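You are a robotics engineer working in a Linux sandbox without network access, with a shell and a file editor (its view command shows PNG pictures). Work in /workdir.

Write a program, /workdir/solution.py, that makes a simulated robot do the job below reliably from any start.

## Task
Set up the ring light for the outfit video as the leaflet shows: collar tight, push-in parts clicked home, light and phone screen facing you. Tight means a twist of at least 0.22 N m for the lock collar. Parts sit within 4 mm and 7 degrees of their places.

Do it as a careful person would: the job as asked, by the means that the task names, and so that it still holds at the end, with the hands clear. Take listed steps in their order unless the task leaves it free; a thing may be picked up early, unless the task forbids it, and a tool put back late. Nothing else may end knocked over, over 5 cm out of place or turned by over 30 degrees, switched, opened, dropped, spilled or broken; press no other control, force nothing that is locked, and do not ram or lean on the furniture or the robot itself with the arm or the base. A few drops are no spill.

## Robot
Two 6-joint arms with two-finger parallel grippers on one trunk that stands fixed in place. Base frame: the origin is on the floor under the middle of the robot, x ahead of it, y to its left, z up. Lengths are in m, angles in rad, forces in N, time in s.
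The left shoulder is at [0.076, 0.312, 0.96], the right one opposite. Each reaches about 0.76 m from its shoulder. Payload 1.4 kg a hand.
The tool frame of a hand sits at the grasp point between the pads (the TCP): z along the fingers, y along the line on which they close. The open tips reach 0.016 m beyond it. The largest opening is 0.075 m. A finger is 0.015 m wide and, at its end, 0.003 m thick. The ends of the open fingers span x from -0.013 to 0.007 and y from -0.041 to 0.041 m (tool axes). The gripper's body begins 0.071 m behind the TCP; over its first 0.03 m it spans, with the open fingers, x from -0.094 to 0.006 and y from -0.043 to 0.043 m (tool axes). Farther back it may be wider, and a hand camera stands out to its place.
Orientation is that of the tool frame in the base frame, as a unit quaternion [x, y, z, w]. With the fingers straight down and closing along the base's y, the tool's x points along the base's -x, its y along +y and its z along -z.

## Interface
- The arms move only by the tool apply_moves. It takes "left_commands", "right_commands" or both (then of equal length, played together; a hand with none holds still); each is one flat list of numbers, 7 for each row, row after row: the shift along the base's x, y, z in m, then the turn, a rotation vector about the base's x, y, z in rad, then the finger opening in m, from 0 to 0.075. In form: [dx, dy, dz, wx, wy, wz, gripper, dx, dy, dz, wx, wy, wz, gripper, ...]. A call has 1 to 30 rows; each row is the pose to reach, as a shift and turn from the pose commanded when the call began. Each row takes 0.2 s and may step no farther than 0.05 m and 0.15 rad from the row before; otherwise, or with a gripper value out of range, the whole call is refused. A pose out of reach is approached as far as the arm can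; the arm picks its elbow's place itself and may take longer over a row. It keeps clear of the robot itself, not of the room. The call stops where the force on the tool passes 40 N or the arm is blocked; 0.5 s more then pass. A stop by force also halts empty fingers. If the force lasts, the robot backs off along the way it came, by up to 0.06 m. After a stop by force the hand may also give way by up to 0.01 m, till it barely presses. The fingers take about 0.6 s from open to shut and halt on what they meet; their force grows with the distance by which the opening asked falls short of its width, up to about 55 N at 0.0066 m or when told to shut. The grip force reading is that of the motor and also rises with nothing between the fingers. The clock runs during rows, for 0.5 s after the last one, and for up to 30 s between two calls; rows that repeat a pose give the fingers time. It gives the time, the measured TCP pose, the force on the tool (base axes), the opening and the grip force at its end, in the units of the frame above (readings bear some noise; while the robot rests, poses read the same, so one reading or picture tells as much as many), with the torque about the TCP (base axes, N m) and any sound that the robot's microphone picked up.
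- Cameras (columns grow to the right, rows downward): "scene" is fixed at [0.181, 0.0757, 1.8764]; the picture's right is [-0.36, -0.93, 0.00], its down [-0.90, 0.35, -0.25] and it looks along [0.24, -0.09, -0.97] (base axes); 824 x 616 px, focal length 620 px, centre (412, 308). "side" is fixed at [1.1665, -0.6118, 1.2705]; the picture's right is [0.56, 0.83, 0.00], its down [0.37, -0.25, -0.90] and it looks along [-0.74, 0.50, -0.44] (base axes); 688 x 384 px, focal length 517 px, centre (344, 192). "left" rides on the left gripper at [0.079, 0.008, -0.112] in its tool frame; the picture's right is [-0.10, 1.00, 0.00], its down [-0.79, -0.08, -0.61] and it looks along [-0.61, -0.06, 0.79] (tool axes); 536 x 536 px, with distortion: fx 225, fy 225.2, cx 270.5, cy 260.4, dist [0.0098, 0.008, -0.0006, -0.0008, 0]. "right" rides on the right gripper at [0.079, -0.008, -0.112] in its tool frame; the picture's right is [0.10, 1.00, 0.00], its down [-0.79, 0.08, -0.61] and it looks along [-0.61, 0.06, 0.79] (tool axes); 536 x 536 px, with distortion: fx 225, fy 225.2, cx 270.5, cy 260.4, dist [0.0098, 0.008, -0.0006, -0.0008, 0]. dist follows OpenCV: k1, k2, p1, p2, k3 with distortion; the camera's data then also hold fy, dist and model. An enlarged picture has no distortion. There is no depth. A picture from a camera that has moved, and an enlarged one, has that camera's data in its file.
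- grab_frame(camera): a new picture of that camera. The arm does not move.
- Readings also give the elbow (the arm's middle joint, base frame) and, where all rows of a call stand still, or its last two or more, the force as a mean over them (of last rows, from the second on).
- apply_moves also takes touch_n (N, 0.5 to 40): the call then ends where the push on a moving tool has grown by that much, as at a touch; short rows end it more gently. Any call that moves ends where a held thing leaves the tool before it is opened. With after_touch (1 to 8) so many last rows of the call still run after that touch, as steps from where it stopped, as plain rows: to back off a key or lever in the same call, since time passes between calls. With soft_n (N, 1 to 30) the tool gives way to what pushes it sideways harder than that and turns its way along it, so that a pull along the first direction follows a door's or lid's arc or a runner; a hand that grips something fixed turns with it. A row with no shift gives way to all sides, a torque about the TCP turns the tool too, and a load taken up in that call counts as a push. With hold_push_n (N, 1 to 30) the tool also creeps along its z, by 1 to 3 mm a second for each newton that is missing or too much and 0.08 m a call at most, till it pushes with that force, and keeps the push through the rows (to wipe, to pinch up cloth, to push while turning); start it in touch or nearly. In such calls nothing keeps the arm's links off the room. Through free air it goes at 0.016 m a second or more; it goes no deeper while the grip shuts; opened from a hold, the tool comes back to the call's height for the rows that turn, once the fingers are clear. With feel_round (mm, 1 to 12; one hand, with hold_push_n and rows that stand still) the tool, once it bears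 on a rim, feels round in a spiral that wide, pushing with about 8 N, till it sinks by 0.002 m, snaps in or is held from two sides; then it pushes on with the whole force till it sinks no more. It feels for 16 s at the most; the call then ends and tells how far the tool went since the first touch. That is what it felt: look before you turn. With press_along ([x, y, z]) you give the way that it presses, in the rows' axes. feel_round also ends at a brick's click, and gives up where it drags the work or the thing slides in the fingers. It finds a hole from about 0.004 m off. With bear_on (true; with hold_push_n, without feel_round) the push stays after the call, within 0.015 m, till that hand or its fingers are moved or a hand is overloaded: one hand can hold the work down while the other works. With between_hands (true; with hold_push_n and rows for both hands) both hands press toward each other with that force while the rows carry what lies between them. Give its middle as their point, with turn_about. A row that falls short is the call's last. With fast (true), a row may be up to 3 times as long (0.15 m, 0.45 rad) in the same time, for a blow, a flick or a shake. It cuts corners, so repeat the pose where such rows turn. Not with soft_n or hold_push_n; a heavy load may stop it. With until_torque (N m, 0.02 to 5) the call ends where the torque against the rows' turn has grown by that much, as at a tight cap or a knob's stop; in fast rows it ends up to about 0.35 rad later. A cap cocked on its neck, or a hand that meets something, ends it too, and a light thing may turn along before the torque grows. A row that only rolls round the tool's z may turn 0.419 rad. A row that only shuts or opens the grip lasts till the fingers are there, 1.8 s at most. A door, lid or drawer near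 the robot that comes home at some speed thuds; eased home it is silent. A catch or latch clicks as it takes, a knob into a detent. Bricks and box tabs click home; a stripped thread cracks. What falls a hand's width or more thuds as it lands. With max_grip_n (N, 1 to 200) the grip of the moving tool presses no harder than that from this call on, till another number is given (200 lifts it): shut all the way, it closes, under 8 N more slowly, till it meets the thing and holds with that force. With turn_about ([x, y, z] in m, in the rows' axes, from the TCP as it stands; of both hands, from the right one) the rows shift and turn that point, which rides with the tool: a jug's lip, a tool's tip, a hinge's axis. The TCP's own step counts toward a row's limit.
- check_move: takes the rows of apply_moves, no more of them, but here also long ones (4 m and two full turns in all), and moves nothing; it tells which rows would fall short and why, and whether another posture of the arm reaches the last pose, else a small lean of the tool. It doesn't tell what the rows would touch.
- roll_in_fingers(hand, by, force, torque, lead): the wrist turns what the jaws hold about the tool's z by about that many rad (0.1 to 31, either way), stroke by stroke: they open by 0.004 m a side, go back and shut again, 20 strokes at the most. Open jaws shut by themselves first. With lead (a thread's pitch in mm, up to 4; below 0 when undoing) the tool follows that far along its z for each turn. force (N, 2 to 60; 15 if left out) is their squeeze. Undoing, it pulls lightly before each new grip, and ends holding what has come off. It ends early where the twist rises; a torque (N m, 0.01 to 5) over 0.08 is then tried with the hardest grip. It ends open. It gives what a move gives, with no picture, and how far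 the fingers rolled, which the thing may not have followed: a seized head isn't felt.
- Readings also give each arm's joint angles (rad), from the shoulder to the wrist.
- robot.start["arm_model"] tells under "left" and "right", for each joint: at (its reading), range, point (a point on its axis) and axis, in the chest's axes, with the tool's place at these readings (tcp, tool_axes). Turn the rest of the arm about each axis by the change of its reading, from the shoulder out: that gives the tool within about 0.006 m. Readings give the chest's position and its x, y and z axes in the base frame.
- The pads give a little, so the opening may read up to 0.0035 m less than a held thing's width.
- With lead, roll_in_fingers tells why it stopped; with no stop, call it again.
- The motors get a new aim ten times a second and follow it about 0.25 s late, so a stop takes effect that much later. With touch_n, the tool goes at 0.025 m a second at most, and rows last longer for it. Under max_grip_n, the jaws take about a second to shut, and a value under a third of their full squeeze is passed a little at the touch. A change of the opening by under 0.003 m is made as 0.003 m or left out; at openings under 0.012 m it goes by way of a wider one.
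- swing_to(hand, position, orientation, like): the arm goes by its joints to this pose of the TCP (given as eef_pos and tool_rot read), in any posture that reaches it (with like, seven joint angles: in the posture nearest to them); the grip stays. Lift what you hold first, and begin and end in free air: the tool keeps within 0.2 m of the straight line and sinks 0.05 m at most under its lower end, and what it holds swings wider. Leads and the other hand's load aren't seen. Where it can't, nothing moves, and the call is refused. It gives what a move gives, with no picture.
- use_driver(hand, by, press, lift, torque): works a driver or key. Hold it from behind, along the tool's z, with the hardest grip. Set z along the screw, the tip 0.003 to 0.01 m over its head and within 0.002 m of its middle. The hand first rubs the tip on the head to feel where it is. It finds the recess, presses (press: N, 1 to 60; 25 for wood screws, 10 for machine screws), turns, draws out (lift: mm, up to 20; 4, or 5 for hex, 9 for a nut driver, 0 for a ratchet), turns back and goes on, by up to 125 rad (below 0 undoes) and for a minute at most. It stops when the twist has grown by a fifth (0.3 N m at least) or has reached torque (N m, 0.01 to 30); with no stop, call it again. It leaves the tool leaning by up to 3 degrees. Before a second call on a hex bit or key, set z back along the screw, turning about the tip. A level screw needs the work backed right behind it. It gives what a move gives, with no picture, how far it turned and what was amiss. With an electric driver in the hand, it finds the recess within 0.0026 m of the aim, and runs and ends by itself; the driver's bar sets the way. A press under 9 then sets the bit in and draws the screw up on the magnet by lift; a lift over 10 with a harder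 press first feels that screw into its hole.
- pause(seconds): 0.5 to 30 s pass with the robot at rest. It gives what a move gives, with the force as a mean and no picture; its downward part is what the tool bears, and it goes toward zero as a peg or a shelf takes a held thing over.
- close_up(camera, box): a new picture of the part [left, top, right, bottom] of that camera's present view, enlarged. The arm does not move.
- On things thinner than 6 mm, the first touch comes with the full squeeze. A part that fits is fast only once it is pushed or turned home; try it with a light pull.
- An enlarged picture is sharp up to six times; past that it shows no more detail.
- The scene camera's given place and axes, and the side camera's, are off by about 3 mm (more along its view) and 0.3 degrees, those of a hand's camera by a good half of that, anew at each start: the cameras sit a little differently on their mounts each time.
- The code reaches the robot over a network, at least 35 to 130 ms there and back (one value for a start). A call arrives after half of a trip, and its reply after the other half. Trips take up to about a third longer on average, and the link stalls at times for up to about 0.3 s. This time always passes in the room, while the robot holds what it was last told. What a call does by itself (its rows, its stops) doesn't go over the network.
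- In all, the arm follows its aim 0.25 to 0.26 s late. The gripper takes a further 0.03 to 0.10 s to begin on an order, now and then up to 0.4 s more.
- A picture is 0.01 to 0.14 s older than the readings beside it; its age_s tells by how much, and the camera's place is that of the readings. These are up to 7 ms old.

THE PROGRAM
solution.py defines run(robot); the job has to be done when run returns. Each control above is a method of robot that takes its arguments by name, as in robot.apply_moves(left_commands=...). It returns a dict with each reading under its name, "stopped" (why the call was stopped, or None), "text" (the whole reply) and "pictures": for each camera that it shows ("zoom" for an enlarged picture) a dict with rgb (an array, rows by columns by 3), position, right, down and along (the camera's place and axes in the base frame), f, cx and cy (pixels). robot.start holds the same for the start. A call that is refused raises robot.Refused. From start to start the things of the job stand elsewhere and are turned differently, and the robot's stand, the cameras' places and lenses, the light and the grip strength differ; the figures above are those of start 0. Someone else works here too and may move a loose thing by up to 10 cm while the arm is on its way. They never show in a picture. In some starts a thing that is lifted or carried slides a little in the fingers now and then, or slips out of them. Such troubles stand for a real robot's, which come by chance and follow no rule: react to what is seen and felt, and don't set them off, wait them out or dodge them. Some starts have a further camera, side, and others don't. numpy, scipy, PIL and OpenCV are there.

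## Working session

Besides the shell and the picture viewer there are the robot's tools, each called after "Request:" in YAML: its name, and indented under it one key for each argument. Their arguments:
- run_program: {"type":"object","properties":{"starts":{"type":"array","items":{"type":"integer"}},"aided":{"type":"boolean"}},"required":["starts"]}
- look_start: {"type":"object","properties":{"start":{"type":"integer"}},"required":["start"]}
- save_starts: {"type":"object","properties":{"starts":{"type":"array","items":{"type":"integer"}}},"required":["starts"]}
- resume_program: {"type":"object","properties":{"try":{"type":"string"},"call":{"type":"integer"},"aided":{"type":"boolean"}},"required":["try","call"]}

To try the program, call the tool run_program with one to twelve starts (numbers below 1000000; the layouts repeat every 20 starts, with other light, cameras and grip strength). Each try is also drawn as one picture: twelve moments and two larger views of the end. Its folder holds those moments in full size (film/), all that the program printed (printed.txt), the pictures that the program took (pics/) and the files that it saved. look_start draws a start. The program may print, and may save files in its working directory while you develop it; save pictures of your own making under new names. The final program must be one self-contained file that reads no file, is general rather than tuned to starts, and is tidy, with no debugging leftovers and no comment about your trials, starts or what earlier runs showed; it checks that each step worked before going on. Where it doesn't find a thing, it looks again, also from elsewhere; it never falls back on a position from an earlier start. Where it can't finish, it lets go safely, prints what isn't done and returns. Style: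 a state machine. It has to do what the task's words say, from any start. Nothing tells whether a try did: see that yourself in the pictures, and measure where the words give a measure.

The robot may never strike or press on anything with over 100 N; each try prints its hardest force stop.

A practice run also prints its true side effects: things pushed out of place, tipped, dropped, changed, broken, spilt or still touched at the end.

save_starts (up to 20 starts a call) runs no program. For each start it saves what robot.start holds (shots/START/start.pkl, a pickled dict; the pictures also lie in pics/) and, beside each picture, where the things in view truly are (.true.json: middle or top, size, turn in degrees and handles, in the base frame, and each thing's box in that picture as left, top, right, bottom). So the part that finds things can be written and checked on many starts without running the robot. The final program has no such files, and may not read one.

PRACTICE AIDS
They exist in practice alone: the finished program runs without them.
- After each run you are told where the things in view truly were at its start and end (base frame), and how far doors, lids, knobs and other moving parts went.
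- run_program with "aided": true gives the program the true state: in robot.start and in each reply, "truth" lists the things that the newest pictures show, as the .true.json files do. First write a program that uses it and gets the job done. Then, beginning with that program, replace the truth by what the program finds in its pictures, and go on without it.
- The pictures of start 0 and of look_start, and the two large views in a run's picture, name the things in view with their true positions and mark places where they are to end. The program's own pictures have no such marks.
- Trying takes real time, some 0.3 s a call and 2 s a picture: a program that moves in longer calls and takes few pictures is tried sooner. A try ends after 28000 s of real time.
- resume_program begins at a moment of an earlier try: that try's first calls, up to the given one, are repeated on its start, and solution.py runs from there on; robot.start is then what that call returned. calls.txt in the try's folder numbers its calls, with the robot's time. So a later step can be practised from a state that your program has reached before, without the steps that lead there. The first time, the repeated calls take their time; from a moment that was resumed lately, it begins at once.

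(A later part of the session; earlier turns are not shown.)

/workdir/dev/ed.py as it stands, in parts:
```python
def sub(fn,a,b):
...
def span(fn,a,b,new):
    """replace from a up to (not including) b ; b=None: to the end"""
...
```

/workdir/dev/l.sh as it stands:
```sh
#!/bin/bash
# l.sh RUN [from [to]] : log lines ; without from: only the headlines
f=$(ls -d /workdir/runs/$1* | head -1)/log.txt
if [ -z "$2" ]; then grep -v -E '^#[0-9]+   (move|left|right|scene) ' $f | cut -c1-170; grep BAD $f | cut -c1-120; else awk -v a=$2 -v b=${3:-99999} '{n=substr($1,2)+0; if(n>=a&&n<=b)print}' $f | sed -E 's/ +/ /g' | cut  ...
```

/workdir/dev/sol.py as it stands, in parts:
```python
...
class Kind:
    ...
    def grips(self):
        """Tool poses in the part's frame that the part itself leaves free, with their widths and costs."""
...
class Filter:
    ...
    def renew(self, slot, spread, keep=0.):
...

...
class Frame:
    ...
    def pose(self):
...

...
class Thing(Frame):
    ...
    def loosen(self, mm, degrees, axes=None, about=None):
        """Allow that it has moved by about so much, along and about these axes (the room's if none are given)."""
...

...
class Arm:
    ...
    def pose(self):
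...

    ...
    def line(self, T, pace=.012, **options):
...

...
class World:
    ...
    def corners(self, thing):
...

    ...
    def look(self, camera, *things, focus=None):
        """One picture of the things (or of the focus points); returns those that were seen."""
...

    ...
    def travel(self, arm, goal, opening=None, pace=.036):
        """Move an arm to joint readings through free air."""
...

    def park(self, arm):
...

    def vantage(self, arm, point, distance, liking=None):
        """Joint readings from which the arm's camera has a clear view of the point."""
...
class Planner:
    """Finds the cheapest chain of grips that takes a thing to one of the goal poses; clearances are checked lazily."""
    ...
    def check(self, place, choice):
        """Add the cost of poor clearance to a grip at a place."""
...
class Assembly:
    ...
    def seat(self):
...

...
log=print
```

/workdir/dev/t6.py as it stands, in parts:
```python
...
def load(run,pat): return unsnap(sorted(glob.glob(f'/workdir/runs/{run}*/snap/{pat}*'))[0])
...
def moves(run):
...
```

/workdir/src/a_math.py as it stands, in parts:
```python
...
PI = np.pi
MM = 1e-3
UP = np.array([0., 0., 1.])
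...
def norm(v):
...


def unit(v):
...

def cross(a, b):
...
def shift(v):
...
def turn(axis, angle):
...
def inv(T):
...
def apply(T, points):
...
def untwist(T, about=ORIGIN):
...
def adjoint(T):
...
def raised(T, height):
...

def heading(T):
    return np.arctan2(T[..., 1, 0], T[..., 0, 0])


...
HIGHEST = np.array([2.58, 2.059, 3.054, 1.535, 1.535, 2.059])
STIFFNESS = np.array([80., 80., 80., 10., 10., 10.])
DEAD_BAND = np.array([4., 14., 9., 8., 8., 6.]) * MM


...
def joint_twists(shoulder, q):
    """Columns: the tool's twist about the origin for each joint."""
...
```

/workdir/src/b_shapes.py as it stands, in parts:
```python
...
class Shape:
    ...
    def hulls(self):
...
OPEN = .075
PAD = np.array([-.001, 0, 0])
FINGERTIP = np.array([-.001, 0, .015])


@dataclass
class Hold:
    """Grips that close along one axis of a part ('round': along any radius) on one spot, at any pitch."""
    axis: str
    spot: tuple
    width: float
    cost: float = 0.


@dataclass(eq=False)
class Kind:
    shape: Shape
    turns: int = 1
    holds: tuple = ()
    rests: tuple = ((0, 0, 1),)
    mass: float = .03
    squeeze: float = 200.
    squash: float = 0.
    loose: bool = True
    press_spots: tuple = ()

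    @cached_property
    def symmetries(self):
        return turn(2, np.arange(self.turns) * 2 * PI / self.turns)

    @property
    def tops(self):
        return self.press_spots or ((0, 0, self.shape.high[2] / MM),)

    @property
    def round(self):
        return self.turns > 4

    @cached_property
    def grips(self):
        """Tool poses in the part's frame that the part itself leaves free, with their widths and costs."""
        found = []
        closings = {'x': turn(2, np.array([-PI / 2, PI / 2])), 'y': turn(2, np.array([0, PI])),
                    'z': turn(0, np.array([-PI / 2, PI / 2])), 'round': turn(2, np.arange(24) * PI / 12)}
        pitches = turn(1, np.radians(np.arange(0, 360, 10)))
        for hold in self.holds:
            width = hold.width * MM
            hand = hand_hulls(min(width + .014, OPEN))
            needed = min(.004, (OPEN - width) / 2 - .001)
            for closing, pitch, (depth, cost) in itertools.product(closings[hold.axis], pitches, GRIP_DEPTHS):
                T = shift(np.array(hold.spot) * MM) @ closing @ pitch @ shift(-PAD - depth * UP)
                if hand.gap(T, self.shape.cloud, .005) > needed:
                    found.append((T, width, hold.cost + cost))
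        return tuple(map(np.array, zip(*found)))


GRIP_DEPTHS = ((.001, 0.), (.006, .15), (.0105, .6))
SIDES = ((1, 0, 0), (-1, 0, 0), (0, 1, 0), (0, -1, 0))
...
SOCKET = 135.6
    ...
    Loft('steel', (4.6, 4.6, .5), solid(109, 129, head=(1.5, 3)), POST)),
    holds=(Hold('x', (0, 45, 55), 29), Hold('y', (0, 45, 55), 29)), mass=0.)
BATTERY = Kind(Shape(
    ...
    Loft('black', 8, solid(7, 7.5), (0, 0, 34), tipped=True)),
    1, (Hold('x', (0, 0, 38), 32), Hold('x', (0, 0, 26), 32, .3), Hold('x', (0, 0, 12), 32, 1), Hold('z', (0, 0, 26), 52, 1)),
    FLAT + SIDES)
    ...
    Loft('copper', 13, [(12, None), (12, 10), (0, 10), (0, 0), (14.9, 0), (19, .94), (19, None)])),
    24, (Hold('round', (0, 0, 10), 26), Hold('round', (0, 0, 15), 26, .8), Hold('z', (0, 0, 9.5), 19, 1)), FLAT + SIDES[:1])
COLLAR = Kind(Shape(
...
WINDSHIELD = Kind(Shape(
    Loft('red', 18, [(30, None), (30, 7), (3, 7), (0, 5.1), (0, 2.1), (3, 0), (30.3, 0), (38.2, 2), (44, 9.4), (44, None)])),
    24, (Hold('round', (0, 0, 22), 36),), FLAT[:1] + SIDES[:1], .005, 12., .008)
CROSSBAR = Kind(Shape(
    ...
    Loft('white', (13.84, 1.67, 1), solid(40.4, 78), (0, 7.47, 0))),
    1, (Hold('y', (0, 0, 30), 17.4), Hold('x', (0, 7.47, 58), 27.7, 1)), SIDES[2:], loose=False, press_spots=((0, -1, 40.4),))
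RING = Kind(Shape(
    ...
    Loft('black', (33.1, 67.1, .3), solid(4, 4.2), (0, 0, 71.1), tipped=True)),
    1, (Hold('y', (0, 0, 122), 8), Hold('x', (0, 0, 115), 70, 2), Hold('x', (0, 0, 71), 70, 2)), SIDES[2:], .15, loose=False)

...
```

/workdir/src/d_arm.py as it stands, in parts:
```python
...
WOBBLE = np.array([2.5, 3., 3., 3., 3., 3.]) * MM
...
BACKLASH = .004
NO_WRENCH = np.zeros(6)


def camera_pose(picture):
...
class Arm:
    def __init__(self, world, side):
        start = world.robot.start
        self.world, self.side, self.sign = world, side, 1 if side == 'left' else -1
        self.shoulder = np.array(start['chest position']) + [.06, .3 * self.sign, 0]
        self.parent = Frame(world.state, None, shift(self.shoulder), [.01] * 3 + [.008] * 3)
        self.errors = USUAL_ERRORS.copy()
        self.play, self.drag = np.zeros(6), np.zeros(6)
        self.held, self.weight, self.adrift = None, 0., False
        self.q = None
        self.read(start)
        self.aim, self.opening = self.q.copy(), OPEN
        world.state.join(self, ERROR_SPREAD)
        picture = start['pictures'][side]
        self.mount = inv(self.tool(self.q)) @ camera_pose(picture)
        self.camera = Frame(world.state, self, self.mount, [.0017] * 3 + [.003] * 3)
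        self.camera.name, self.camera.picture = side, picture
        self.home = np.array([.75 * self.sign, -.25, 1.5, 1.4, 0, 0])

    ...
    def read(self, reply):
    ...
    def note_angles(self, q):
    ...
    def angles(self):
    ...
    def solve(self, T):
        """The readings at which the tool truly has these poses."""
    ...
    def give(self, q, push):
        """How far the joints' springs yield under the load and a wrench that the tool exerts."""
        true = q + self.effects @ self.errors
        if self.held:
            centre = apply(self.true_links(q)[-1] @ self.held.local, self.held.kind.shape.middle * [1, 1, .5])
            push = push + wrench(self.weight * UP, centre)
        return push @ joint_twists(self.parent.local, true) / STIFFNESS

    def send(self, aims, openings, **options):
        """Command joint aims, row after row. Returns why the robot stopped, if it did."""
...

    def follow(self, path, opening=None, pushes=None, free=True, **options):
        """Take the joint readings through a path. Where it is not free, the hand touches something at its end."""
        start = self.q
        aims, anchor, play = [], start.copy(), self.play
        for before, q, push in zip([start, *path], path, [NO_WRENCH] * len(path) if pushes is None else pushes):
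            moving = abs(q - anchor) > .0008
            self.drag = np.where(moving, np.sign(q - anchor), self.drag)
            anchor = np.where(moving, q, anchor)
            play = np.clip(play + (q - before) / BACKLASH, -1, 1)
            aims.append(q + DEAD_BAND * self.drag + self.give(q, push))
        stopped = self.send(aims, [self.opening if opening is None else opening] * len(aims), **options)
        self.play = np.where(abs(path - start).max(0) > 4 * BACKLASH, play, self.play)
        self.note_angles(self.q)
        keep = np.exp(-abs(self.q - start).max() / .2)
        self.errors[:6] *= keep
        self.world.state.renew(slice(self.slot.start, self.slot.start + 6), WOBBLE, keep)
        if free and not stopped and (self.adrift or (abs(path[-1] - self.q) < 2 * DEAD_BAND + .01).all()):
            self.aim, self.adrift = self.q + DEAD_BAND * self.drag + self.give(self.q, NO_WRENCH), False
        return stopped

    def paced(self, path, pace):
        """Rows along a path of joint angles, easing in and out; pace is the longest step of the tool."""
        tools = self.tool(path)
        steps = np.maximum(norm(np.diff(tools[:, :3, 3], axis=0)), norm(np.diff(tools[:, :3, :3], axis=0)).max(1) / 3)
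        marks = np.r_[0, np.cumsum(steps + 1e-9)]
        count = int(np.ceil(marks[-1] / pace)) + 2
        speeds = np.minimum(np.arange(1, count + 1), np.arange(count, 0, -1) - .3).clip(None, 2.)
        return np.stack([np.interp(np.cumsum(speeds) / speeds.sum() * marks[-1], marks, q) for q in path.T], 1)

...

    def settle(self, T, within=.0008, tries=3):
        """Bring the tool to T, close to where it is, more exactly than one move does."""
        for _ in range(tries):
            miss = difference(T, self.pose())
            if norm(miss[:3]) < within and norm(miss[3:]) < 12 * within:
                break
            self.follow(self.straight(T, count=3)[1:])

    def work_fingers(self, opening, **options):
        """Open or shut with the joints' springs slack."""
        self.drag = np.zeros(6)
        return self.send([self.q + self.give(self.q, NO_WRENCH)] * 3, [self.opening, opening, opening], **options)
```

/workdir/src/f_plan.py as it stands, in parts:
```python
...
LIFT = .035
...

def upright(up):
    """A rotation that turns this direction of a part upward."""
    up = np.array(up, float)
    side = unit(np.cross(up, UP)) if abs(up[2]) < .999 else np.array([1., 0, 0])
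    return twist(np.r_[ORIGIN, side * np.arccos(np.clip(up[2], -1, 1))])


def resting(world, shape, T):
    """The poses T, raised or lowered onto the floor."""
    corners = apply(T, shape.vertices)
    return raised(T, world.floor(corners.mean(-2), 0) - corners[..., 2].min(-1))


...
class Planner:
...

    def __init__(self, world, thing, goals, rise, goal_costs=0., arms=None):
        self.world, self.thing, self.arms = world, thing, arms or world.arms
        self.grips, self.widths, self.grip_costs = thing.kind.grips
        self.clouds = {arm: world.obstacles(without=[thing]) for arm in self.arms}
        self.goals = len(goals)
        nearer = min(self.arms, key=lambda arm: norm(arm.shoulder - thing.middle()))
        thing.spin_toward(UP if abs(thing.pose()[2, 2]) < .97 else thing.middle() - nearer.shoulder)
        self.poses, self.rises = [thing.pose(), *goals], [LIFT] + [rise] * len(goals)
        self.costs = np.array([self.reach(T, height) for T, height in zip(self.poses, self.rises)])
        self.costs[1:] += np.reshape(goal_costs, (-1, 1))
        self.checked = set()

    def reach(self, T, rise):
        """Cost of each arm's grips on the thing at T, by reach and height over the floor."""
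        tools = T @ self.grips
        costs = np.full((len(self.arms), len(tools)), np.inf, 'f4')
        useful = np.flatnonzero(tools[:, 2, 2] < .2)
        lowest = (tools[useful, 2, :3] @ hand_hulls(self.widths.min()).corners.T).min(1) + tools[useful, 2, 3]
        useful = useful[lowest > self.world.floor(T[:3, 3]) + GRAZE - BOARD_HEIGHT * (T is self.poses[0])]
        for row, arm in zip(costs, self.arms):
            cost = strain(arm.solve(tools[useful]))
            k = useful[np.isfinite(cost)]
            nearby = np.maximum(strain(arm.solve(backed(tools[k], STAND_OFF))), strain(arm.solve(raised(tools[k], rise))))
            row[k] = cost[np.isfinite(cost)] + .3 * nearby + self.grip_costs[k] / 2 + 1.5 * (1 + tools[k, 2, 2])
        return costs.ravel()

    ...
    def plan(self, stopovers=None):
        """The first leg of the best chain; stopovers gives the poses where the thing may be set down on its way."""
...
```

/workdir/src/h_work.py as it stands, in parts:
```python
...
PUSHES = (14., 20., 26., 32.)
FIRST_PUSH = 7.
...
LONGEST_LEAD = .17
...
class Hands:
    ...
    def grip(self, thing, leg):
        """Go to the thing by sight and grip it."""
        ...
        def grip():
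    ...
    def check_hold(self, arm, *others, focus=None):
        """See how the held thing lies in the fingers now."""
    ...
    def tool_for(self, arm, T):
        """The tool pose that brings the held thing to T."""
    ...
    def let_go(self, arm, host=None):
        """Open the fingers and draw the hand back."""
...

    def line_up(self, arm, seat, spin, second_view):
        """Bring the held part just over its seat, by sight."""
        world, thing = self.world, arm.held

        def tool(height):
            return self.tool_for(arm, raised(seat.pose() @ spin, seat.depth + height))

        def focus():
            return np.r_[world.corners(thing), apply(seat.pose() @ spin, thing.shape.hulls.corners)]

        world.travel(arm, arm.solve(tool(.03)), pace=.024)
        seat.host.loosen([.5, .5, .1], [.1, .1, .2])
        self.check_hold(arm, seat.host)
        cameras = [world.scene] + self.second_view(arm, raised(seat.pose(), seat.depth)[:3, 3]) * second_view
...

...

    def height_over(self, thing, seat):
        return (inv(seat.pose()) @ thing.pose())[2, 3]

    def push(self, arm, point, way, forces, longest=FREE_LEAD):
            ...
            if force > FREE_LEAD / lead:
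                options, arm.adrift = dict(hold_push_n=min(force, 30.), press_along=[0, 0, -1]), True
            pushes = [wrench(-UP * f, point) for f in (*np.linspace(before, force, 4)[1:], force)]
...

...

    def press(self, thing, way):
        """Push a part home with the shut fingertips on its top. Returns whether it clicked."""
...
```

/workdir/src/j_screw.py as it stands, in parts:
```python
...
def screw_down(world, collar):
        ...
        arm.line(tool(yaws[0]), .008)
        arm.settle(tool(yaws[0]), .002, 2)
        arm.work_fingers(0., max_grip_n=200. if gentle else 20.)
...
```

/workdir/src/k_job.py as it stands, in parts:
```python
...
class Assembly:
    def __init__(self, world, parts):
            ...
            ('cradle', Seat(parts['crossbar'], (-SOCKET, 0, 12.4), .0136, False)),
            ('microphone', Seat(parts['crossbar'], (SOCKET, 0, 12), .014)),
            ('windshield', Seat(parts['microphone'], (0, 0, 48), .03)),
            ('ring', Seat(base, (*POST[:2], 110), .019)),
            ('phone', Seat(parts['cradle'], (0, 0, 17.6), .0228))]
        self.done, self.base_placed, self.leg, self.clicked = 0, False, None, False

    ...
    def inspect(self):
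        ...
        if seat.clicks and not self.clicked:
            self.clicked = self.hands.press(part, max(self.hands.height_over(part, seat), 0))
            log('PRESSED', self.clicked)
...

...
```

View /workdir/v/a.jpg

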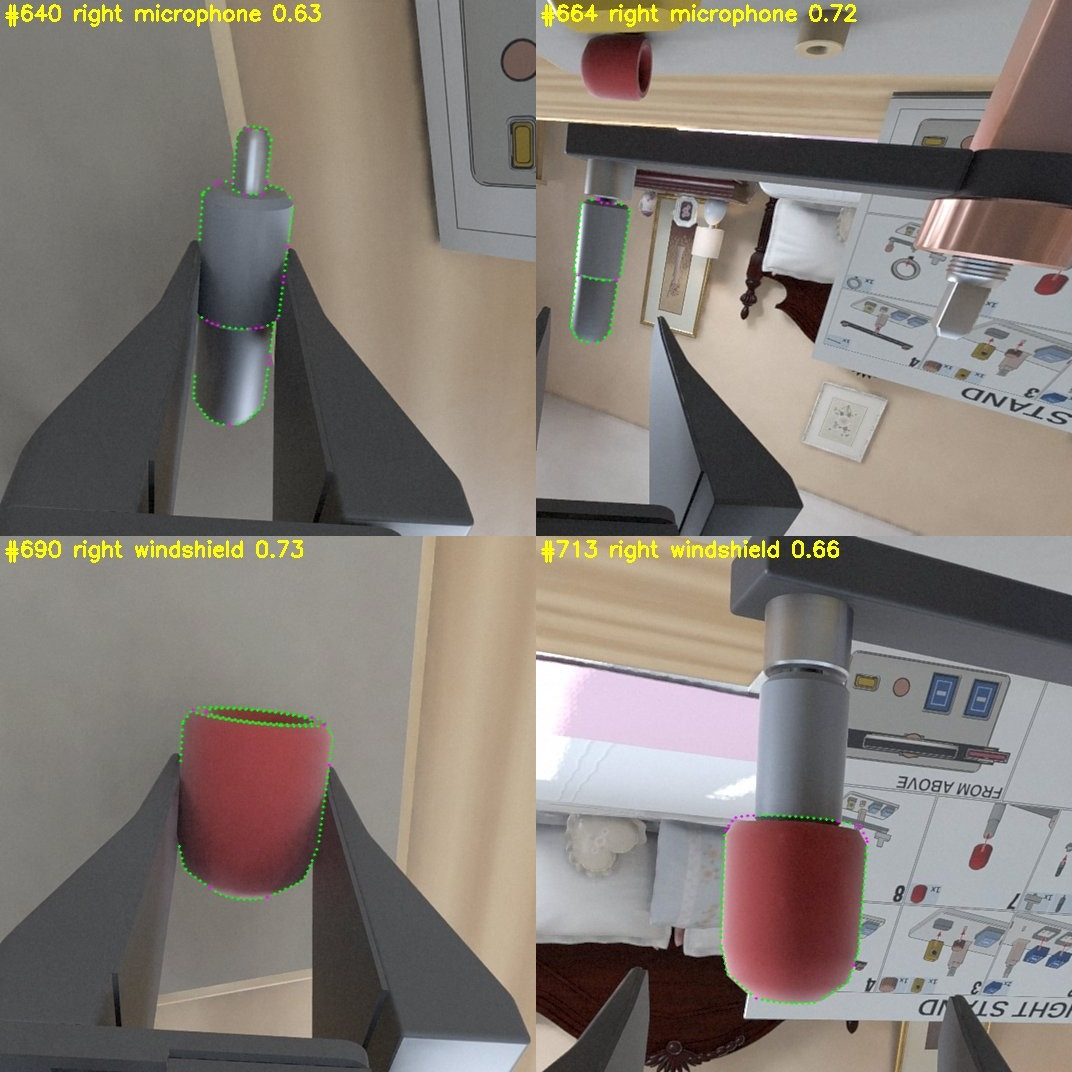

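```bash
cd /workdir/dev
./l.sh 021 661 670 | grep -v moved| cut -c1-130; cat > t8.py <<'E'
from t6 import *
A,_=load('021','r0726');w=A.world
for n in (9,10):
    A.done=n;p=A.part;seat=A.seat
    P=Planner(w,p,seat.pose()@p.kind.symmetries,seat.depth+.03);print(p.name,np.isfinite(P.costs).reshape(2,2,-1).sum(2),len(P.grips))
    for c in np.flatnonzero(np.isfinite(P.costs).any(0)):
        T=P.grips[c%len(P.grips)];c0=P.costs[:,c].copy()
        if T[:3,3]@[0,0,0]==0 and P.grip_costs[c%len(P.grips)] in(0,2) and c0.min()<4:
            for k in (0,1):
                if np.isfinite(c0[k]): P.check(k,c)
            print(c//len(P.grips),P.widths[c%len(P.grips)],T[:3,2],T[:3,0],c0,P.costs[:,c])
E
OMP_NUM_THREADS=1 python t8.py | head -70
```

```text
#661 move right 3 push insert at [ 455. -276. 855.] short [ 1. 0.6 -1.9] 0.9deg F [1. 1. 1.] w20.8 push [-0. -0. -1.]
#663 move right 8 line let_go at [ 412. -250. 879.] short [-2.8 -0.6 -7.8] 1.0deg F [ 4. -0. -2.] w38.6
#663 STATE inspect 7 t 984.1
#664 SEATED microphone False [134.86 -2.34 13.72] tilt [ 0.04 -0.01 1. ]
#665 move right 16 travel press at [ 466. -281. 952.] short [-0.5 -2. -8.4] 1.0deg F [-3. -0. -0.] w0.0
#667 move right 6 line press at [ 466. -284. 938.] short [-2.6 0.7 -9.3] 0.4deg F [8. 1. 2.] w0.0
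#669 move right 6 line press at [ 466. -283. 928.] short [ -3. -1.2 -10.2] 0.5deg F [4. 0. 2.] w0.0
#670 move right 2 settle press at [ 466. -283. 928.] short [ -3.3 -1.2 -10.2] 0.5deg F [ 2. -0. -1.] w0.0
ring [[ 0  0]
 [14  4]] 116
0 0.018600000000000002 [1. 0. 0.] [ 0.  0. -1.] [ inf 2.01] [ inf 2.41]
0 0.018600000000000002 [ 0.98  0.   -0.17] [-0.17  0.   -0.98] [inf 1.7] [inf 1.7]
0 0.018600000000000002 [ 0.94  0.   -0.34] [-0.34  0.   -0.94] [ inf 1.34] [ inf 1.34]
phone [[103   0]
 [ 69  60]] 527
0 0.008 [1. 0. 0.] [ 0.  0. -1.] [ inf 3.38] [ inf 3.38]
0 0.008 [ 0.98  0.   -0.17] [-0.17  0.   -0.98] [ inf 2.63] [ inf 2.63]
0 0.008 [ 0.94  0.   -0.34] [-0.34  0.   -0.94] [ inf 1.84] [ inf 1.84]
0 0.008 [ 0.87  0.   -0.5 ] [-0.5   0.   -0.87] [ inf 1.32] [ inf 1.32]
0 0.008 [ 0.77  0.   -0.64] [-0.64  0.   -0.77] [inf 0.9] [inf 0.9]
0 0.008 [ 0.64  0.   -0.77] [-0.77  0.   -0.64] [ inf 1.47] [ inf 1.47]
0 0.008 [ 0.5   0.   -0.87] [-0.87  0.   -0.5 ] [1.68  inf] [1.68  inf]
0 0.008 [ 0.34  0.   -0.94] [-0.94  0.   -0.34] [0.67  inf] [0.67  inf]
0 0.008 [ 0.17  0.   -0.98] [-0.98  0.   -0.17] [0.41  inf] [0.41  inf]
0 0.008 [ 0.  0. -1.] [-1.  0. -0.] [0.36  inf] [0.36  inf]
0 0.008 [-0.17  0.   -0.98] [-0.98  0.    0.17] [0.35  inf] [0.35  inf]
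0 0.008 [-0.34  0.   -0.94] [-0.94  0.    0.34] [0.39  inf] [0.39  inf]
0 0.008 [-0.5   0.   -0.87] [-0.87  0.    0.5 ] [0.49  inf] [0.49  inf]
0 0.008 [-0.64  0.   -0.77] [-0.77  0.    0.64] [0.65  inf] [0.65  inf]
0 0.008 [-0.77  0.   -0.64] [-0.64  0.    0.77] [0.88  inf] [0.88  inf]
0 0.008 [-0.87  0.   -0.5 ] [-0.5   0.    0.87] [1.42  inf] [1.42  inf]
0 0.008 [-0.77  0.   -0.64] [ 0.64 -0.   -0.77] [1.15  inf] [1.15  inf]
0 0.008 [-0.64  0.   -0.77] [ 0.77 -0.   -0.64] [0.75  inf] [0.75  inf]
0 0.008 [-0.5   0.   -0.87] [ 0.87 -0.   -0.5 ] [0.52  inf] [0.52  inf]
0 0.008 [-0.34  0.   -0.94] [ 0.94 -0.   -0.34] [0.36  inf] [0.36  inf]
0 0.008 [-0.17  0.   -0.98] [ 0.98 -0.   -0.17] [0.26  inf] [0.26  inf]
0 0.008 [-0.  0. -1.] [ 1. -0. -0.] [0.21  inf] [0.21  inf]
0 0.008 [ 0.17 -0.   -0.98] [ 0.98 -0.    0.17] [0.21  inf] [0.21  inf]
0 0.008 [ 0.34 -0.   -0.94] [ 0.94 -0.    0.34] [0.28  inf] [0.28  inf]
0 0.008 [ 0.5  -0.   -0.87] [ 0.87 -0.    0.5 ] [0.53 2.16] [0.53 2.16]
0 0.008 [ 0.64 -0.   -0.77] [ 0.77 -0.    0.64] [ inf 2.48] [ inf 2.48]
0 0.008 [ 0.77 -0.   -0.64] [ 0.64 -0.    0.77] [ inf 3.39] [ inf 3.39]
0 0.07 [0. 1. 0.] [ 0.  0. -1.] [ inf 2.65] [ inf 2.65]
0 0.07 [ 0.    0.98 -0.17] [-0.   -0.17 -0.98] [ inf 2.35] [ inf 2.35]
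0 0.07 [ 0.    0.94 -0.34] [-0.   -0.34 -0.94] [2.07 2.05] [2.07 2.05]
0 0.07 [ 0.    0.87 -0.5 ] [-0.   -0.5  -0.87] [1.76 1.78] [1.76 1.78]
0 0.07 [ 0.    0.77 -0.64] [-0.   -0.64 -0.77] [1.54 1.55] [1.54 1.55]
0 0.07 [ 0.    0.64 -0.77] [-0.   -0.77 -0.64] [1.36 1.36] [1.36 1.36]
0 0.07 [ 0.    0.5  -0.87] [-0.   -0.87 -0.5 ] [1.21 2.4 ] [1.21 2.4 ]
0 0.07 [ 0.    0.34 -0.94] [-0.   -0.94 -0.34] [1.1 inf] [1.1 inf]
0 0.07 [ 0.    0.17 -0.98] [-0.   -0.98 -0.17] [1.03  inf] [1.03  inf]
0 0.07 [ 0.  0. -1.] [-0. -1. -0.] [ 1. inf] [1.08  inf]
0 0.07 [0. 1. 0.] [ 0.  0. -1.] [ inf 2.66] [ inf 2.66]
0 0.07 [ 0.    0.98 -0.17] [-0.   -0.17 -0.98] [ inf 2.35] [ inf 2.35]
0 0.07 [ 0.    0.94 -0.34] [-0.   -0.34 -0.94] [3.16 2.05] [3.16 2.05]
0 0.07 [ 0.    0.87 -0.5 ] [-0.   -0.5  -0.87] [1.76 1.78] [1.76 1.78]
0 0.07 [ 0.    0.77 -0.64] [-0.   -0.64 -0.77] [1.54 1.55] [1.54 1.55]
0 0.07 [ 0.    0.64 -0.77] [-0.   -0.77 -0.64] [1.36 1.36] [1.36 1.36]
0 0.07 [ 0.    0.5  -0.87] [-0.   -0.87 -0.5 ] [1.21 1.25] [1.21 1.25]
1 0.008 [-1.  0.  0.] [-0.  0. -1.] [ inf 2.82] [ inf 6.52]
1 0.008 [-0.98  0.   -0.17] [ 0.17 -0.   -0.98] [inf 2.2] [inf 2.2]
1 0.008 [-0.94  0.   -0.34] [ 0.34 -0.   -0.94] [ inf 1.63] [ inf 1.63]
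1 0.008 [-0.87  0.   -0.5 ] [ 0.5  -0.   -0.87] [ inf 1.16] [ inf 1.16]
1 0.008 [-0.77  0.   -0.64] [ 0.64 -0.   -0.77] [inf 0.8] [inf 0.8]
1 0.008 [-0.64  0.   -0.77] [ 0.77 -0.   -0.64] [ inf 1.75] [ inf 1.75]
1 0.07 [0. 1. 0.] [ 0.  0. -1.] [inf 2.7] [inf 2.7]
1 0.07 [ 0.    0.98 -0.17] [-0.   -0.17 -0.98] [inf 2.4] [inf 2.4]
1 0.07 [ 0.    0.94 -0.34] [-0.   -0.34 -0.94] [ inf 2.09] [ inf 2.09]
1 0.07 [ 0.    0.87 -0.5 ] [-0.   -0.5  -0.87] [ inf 1.81] [ inf 1.81]
1 0.07 [ 0.    0.77 -0.64] [-0.   -0.64 -0.77] [ inf 1.57] [ inf 1.57]
1 0.07 [ 0.    0.64 -0.77] [-0.   -0.77 -0.64] [ inf 1.38] [ inf 1.38]
1 0.07 [ 0.    0.5  -0.87] [-0.   -0.87 -0.5 ] [ inf 2.67] [ inf 2.67]
1 0.07 [0. 1. 0.] [ 0.  0. -1.] [ inf 2.71] [ inf 2.71]
1 0.07 [ 0.    0.98 -0.17] [-0.   -0.17 -0.98] [inf 2.4] [inf 2.4]
1 0.07 [ 0.    0.94 -0.34] [-0.   -0.34 -0.94] [ inf 2.09] [ inf 2.09]
1 0.07 [ 0.    0.87 -0.5 ] [-0.   -0.5  -0.87] [ inf 1.81] [ inf 1.81]
1 0.07 [ 0.    0.77 -0.64] [-0.   -0.64 -0.77] [ inf 1.57] [ inf 1.57]
1 0.07 [ 0.    0.64 -0.77] [-0.   -0.77 -0.64] [ inf 1.38] [ inf 1.38]
```

```bash
cd /workdir/dev; cat > t9.py <<'E'
from t6 import *
import os
R=[]
for d in sorted(glob.glob('/workdir/runs/0*/moves.pkl')):
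    run=d.split('/')[3];L=moves(run)
    for prev,m in zip(L,L[1:]):
        n,side,free,q0,aim0,drag0,path,q1,drag1=m
        if free and prev[2] and prev[1]==side and len(path)==2 and prev[0]==n-1 and q0[2]>.0:
            R.append((int(run.split('start')[1]),path[-1]-q0,q1-q0,drag0,drag1,q0,len(prev[6])))
print(len(R),[sum(r[0]==s for r in R) for s in (0,1)])
W=np.array([r[1] for r in R])*1e3;G=np.array([r[2] for r in R])*1e3;D0=np.array([r[3] for r in R]);D1=np.array([r[4] for r in R]);Q=np.array([r[5] for r in R]);N=np.array([r[6] for r in R])
for j in range(6):
    s=D1[:,j];same=(D0[:,j]==s)&(abs(W[:,j])>.8);rev=(D0[:,j]==-s);none=abs(W[:,j])<=.8
    f=lambda m:'n%3d want %4.1f over %5.1f sd %4.1f'%(m.sum(),abs(W[m,j]).mean(),((G-W)[m,j]*s[m]).mean(),((G-W)[m,j]*s[m]).std())
    print(j+1,'same',f(same&(N>2)),'|',f(same&(N==2)),'| rev',f(rev&(N>2)),'|',f(rev&(N==2)),'| none %.1f'%G[none,j].std())
np.savez('settle.npz',W=W,G=G,D0=D0,D1=D1,Q=Q,N=N)
im=np.full((600,1200,3),255,'u1')
for j in range(6):
    o=np.array([j%3*400+100,j//3*300+250])
    cv2.line(im,tuple(o),tuple(o+[240,-240]),(200,200,200));cv2.line(im,tuple(o),tuple(o+[280,0]),(200,200,200))
    for w,g,a,b,q,n in zip(W[:,j],G[:,j],D0[:,j],D1[:,j],Q[:,2],N):
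        cv2.circle(im,tuple((o+np.array([w*b,-g*b])*10).astype(int)),2,(0,0,255) if a==-b else (255,0,0) if a==b else (0,160,0),-1 if n>2 else 1)
cv2.imwrite('/workdir/v/a.jpg',im)
E
python t9.py
```

```text
94 [94, 0]
1 same n 24 want  5.2 over  -2.1 sd  6.2 | n 19 want  5.3 over  -3.4 sd  8.9 | rev n  5 want  1.6 over   1.6 sd  1.3 | n 13 want  2.2 over   2.2 sd  1.6 | none 1.9
2 same n 23 want 10.6 over  -8.6 sd 19.7 | n 29 want 12.0 over  -8.4 sd 23.0 | rev n 12 want  6.9 over  -3.2 sd  2.9 | n 15 want  5.1 over  -1.1 sd  4.2 | none 4.1
3 same n 18 want 10.9 over  -2.3 sd 16.0 | n 16 want 15.3 over  -8.9 sd 23.3 | rev n 22 want  9.6 over   2.8 sd 11.0 | n 35 want  7.3 over   5.8 sd  8.3 | none 0.9
4 same n 26 want 13.4 over  -4.6 sd 19.7 | n 15 want 34.5 over -29.1 sd 40.8 | rev n 11 want 15.4 over  -4.9 sd 34.5 | n 34 want  8.0 over   4.9 sd  7.0 | none 5.8
5 same n 18 want  6.8 over  -3.9 sd  9.8 | n 18 want  8.7 over  -7.3 sd 12.4 | rev n 17 want  3.0 over   0.3 sd  2.9 | n 22 want  2.8 over   2.4 sd  2.0 | none 1.9
6 same n 17 want 11.2 over  -6.8 sd 29.4 | n 14 want 19.4 over -17.5 sd 43.2 | rev n 16 want  2.6 over   1.6 sd  2.0 | n 26 want  2.9 over   1.5 sd  2.5 | none 1.2
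```

View /workdir/v/a.jpg

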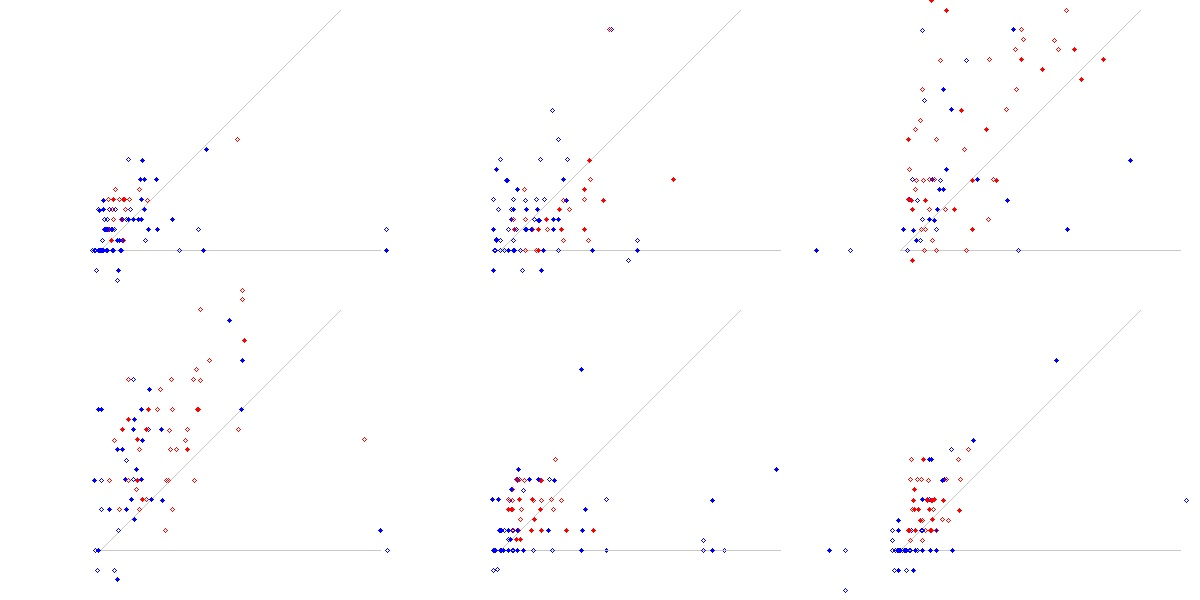

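```bash
cd /workdir/dev; python - <<'E'
from ed import *
sub('a_math.py',"""STIFFNESS = np.array([80., 80., 80., 10., 10., 10.])
DEAD_BAND = np.array([4., 14., 9., 8., 8., 6.]) * MM
""","""COMPLIANCE = np.array([.0125, .014, .0132, .105, .105, .1])
DEAD_BAND = np.array([3., 15., 6.5, 6., 7., 5.]) * MM
STICK_SLIP = np.array([1.7, 3.5, 4., 3.5, 2., 2.]) * MM
""")
sub('d_arm.py',"joint_twists(self.parent.local, true) / STIFFNESS","joint_twists(self.parent.local, true) * COMPLIANCE")
sub('d_arm.py',"""        self.play, self.drag = np.zeros(6), np.zeros(6)
        self.held, self.weight, self.adrift = None, 0., False
""","""        self.play, self.drag, self.band = np.zeros(6), np.zeros(6), DEAD_BAND.copy()
        self.held, self.weight, self.in_step = None, 0., False
""")
span('d_arm.py',"    def follow(self","    def paced",'''    def follow(self, path, opening=None, pushes=None, free=True, **options):
        """Take the joint readings through a path. Where it is not free, the hand touches something at its end."""
        start, dragged = self.q, self.drag
        aims, anchor, play = [], start.copy(), self.play
        for before, q, push in zip([start, *path], path, [NO_WRENCH] * len(path) if pushes is None else pushes):
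            moving = abs(q - anchor) > .0008
            self.drag = np.where(moving, np.sign(q - anchor), self.drag)
            anchor = np.where(moving, q, anchor)
            play = np.clip(play + (q - before) / BACKLASH, -1, 1)
            aims.append(q + self.band * self.drag + self.give(q, push))
        stopped = self.send(aims, [self.opening if opening is None else opening] * len(aims), **options)
        self.play = np.where(abs(path - start).max(0) > 4 * BACKLASH, play, self.play)
        self.note_angles(self.q)
        keep = np.exp(-abs(self.q - start).max() / .2)
        self.errors[:6] *= keep
        self.world.state.renew(slice(self.slot.start, self.slot.start + 6), WOBBLE, keep)
        if free and not stopped:
            if self.in_step and keep > .8 and self.q[2] > .85:
                overshoot = ((self.q - path[-1]) * self.drag * (self.drag * dragged < 0)).clip(-.006, .006)
                self.band = np.clip(self.band - .12 * overshoot, .5 * DEAD_BAND, 1.7 * DEAD_BAND)
            self.aim = self.q + self.band * self.drag + self.give(self.q, NO_WRENCH)
        self.in_step = free and not stopped
        return stopped

''')
span('d_arm.py',"    def settle(self","    def work_fingers",'''    def settle(self, T, across=.0012, upward=.0012, angle=.02, point=None, tries=3):
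        """Bring the tool close to T, judged at a point that it carries, with only those joints that are worth the jolt."""
        tolerances = np.array([across, across, upward, angle, angle, angle])
        for _ in range(tries):
            at = self.pose()[:3, 3] if point is None else apply(self.pose(), point)
            miss = untwist(T @ inv(self.pose()), at) / tolerances
            effects = adjoint(shift(-at)) @ joint_twists(self.parent.local, self.angles()) / tolerances[:, None]
            chosen = effects * JOINT_CHOICES[:, None]
            steps = np.linalg.pinv(chosen) @ miss
            left = norm(miss - steps @ effects.T) ** 2 + ((chosen * STICK_SLIP) ** 2).sum((1, 2))
            best = left.argmin()
            log('  settle', miss * tolerances * 1e3, JOINT_CHOICES[best], steps[best] * 1e3)
            if miss @ miss < max(1.3, left[best] + .4):
                break
            self.drag = np.where(abs(steps[best]) > .0008, self.drag, self.drag.clip(-.5, .5))
            self.follow(self.q + np.outer([.5, 1], steps[best]))

''')
sub('d_arm.py',"NO_WRENCH = np.zeros(6)\n","NO_WRENCH = np.zeros(6)\nJOINT_CHOICES = np.array(list(itertools.product((0, 1), repeat=6)))\n")
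sub('j_screw.py',"arm.settle(tool(yaws[0]), .002, 2)","arm.settle(tool(yaws[0]), .002, .0015, .03, tries=2)")

# holds
span('b_shapes.py',"@dataclass\nclass Hold","@dataclass(eq=False)\nclass Kind",'''@dataclass
class Hold:
    """Grips on one spot of a part, at any pitch, that close along a direction (None: along any radius)."""
    closing: tuple
    spot: tuple
    width: float
    cost: float = 0.
    pad: float = -1.


''')
span('b_shapes.py',"        closings = {","        pitches =",'')
span('b_shapes.py',"            for closing, pitch,","                if hand.gap",'''            ways = [hold.closing, np.negative(hold.closing)] if hold.closing else turn(2, np.arange(24) * PI / 12)[:, :3, 0]
            for way, pitch, (depth, cost) in itertools.product(ways, pitches, GRIP_DEPTHS):
                T = shift(np.array(hold.spot) * MM) @ inv(upright(way)) @ turn(0, PI / 2) @ pitch
                T = T @ shift([-hold.pad * MM, 0, -depth])
''')
s=open('/workdir/src/b_shapes.py').read()
s=s.replace("Hold('x'","Hold(X").replace("Hold('y'","Hold(Y").replace("Hold('z'","Hold(Z").replace("Hold('round'","Hold(None")
s=s.replace("PAD = np.array([-.001, 0, 0])\n","X, Y, Z = (1, 0, 0), (0, 1, 0), (0, 0, 1)\n")
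s=s.replace("""    1, (Hold(Z, (0, 0, 170.5), 25), Hold(Y, (0, -1, 170.5), 18.6)), SIDES[2:], .1, loose=False, press_spots=((0, 0, 183),))""",
"""    1, (Hold(Y, (0, -1, 170.5), 18.6),
        *[Hold((np.sin(a), 0, np.cos(a)), (67.5 * np.sin(a), 1, 103 + 67.5 * np.cos(a)), 25, 2 * abs(a), -5.)
          for a in np.radians([0, -20, 20, -40, 40, -65, 65, -90, 90])]), SIDES[2:], .1, loose=False)""")
s=s.replace(", loose=False, press_spots=((0, -1, 40.4),))",", loose=False)").replace("    press_spots: tuple = ()\n","")
s=s.replace("""    @property
    def tops(self):
        return self.press_spots or ((0, 0, self.shape.high[2] / MM),)

""","")
s=s.replace("Hold(X, (0, 0, 115), 70, 2), Hold(X, (0, 0, 71), 70, 2)","Hold(X, (0, 0, 115), 70, 7), Hold(X, (0, 0, 71), 70, 7)")
s=s.replace("[(30, None), (30, 7), (3, 7)","[(32, None), (32, 7), (3, 7)").replace(".005, 12., .008)",".005, 30., .006)")
open('/workdir/src/b_shapes.py','w').write(s)
s=open('/workdir/src/f_plan.py').read();i=s.index('def upright');j=s.index('def resting');up=s[i:j];open('/workdir/src/f_plan.py','w').write(s[:i]+s[j:])
sub('a_math.py',"def heading(T):",up.replace("side = unit(np.cross(up, UP))","side = unit(cross(up, UP))")+"def heading(T):")

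span('h_work.py',"    def line_up(self","    def height_over",'''    def line_up(self, arm, seat, spin, careful):
        """Bring the held part just over its seat by sight, with the other hand's camera too if one view leaves doubt."""
        world, thing = self.world, arm.held

        def tool(height):
            return self.tool_for(arm, raised(seat.pose() @ spin, seat.depth + height))

        def focus():
            return np.r_[world.corners(thing), apply(seat.pose() @ spin, thing.shape.hulls.corners)]

        def settle(height, across):
            arm.settle(tool(height), across, .002, .015, thing.local[:3, 3])

        world.travel(arm, arm.solve(tool(.03)), pace=.024)
        seat.host.loosen([.5, .5, .1], [.1, .1, .2])
        self.check_hold(arm, seat.host)
        arm.line(tool(.01), .006)
        settle(.01, .0015)
        self.check_hold(arm, seat.host, focus=focus())
        doubt = world.doubt(thing, seat.host, thing.pose()[:3, 3])
        log('DOUBT', doubt * 1e3)
        watcher = self.watcher(arm, raised(seat.pose(), seat.depth)[:3, 3]) if careful or doubt > .0011 else None
        if watcher:
            world.look(watcher.camera, seat.host, thing, focus=focus())
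        arm.line(tool(.004), .005)
        world.look(arm.camera, seat.host, thing, focus=focus())
        if watcher:
            world.look(watcher.camera, seat.host, thing, focus=focus())
            world.park(watcher)
        settle(.004, .0006)

    def watcher(self, arm, point):
        """Bring the other hand's camera to where it sees the point from the side. Returns that arm, if it got there."""
        world, other = self.world, self.world.other(arm)
        own = unit(point - arm.camera.pose()[:3, 3])
        q = world.vantage(other, point, .17, lambda ways, _: 5 * (ways @ own) ** 2 + 2 * ways[:, 2] ** 2)
        if q is None:
            return None
        world.travel(other, q)
        return other

''')
sub('h_work.py',"options, arm.adrift = dict(hold_push_n=min(force, 30.), press_along=[0, 0, -1]), True","options = dict(hold_push_n=min(force, 30.), press_along=[0, 0, -1])")
span('h_work.py',"    def press(self",None,'''    def press(self, thing, seat):
        """Take a part that sits in its seat anew, as nearly from above as can be, and push it home. Returns whether it clicked."""
        leg = Planner(self.world, thing, [thing.pose()], LIFT, tilt_cost=12.).plan()
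        self.grip(thing, leg)
        way = max(self.height_over(thing, seat), 0)
        clicked = self.push(leg.arm, thing.pose()[:3, 3], way, (FIRST_PUSH, *PUSHES), LONGEST_LEAD)
        self.let_go(leg.arm, seat.host)
        return clicked, leg
''')
sub('f_plan.py',"goal_costs=0., arms=None):\n        self.world, self.thing, self.arms = world, thing, arms or world.arms","goal_costs=0., tilt_cost=1.5):\n        self.world, self.thing, self.arms, self.tilt_cost = world, thing, world.arms, tilt_cost")
sub('f_plan.py',"1.5 * (1 + tools[k, 2, 2])","self.tilt_cost * (1 + tools[k, 2, 2])")
sub('k_job.py',"self.clicked = self.hands.press(part, max(self.hands.height_over(part, seat), 0))","self.clicked, self.leg = self.hands.press(part, seat)")
sub('k_job.py',"(SOCKET, 0, 12), .014)","(SOCKET, 0, 12.4), .0136, False)")
sub('k_job.py',"(0, 0, 48), .03)","(0, 0, 46), .032)")
sub('k_job.py',"(0, 0, 17.6), .0228)","(0, 0, 17.6), .0228, False)")
E
python build.py; cat > over.py <<'E'
for a in w.arms:
    if not hasattr(a,'band'): a.band=DEAD_BAND.copy();a.in_step=False
E
cat > t8.py <<'E'
from t6 import *
A,_=load('021','r0726');w=A.world
for n in (9,10):
    A.done=n;p=A.part;seat=A.seat
    P=Planner(w,p,seat.pose()@p.kind.symmetries,seat.depth+.03);print(p.name,np.isfinite(P.costs).reshape(2,2,-1).sum(2),len(P.grips))
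    leg=P.plan();print(leg.grip[:3]*[1,1,1,1e3])
    if n==9: print(sorted({(int(round(np.degrees(np.arctan2(T[0,3],T[2,3]-.103))/5)*5),) for T in P.grips}));print(np.array([[*T[:3,2],*T[:3,0],*T[:3,3]*1e3] for T,wd in zip(P.grips,P.widths) if wd>.02 and abs(T[2,1])>.999 and T[1,2]>0]))
E
OMP_NUM_THREADS=1 python t8.py
```

```text
ring [[ 0  0]
 [29 10]] 226
PLAN ring none cpu0.0Traceback (most recent call last):
  File "/workdir/dev/t8.py", line 6, in <module>
    leg=P.plan();print(leg.grip[:3]*[1,1,1,1e3])
  File "/workdir/dev/aid.py", line 86, in _p
    try: leg=_plan(self,*a,**k)
             ~~~~~^^^^^^^^^^^^^
  File "/workdir/dev/sol.py", line 1397, in plan
    raise Setback(f'no grip reaches the {self.thing.name}')
sol.Setback: no grip reaches the ring
```

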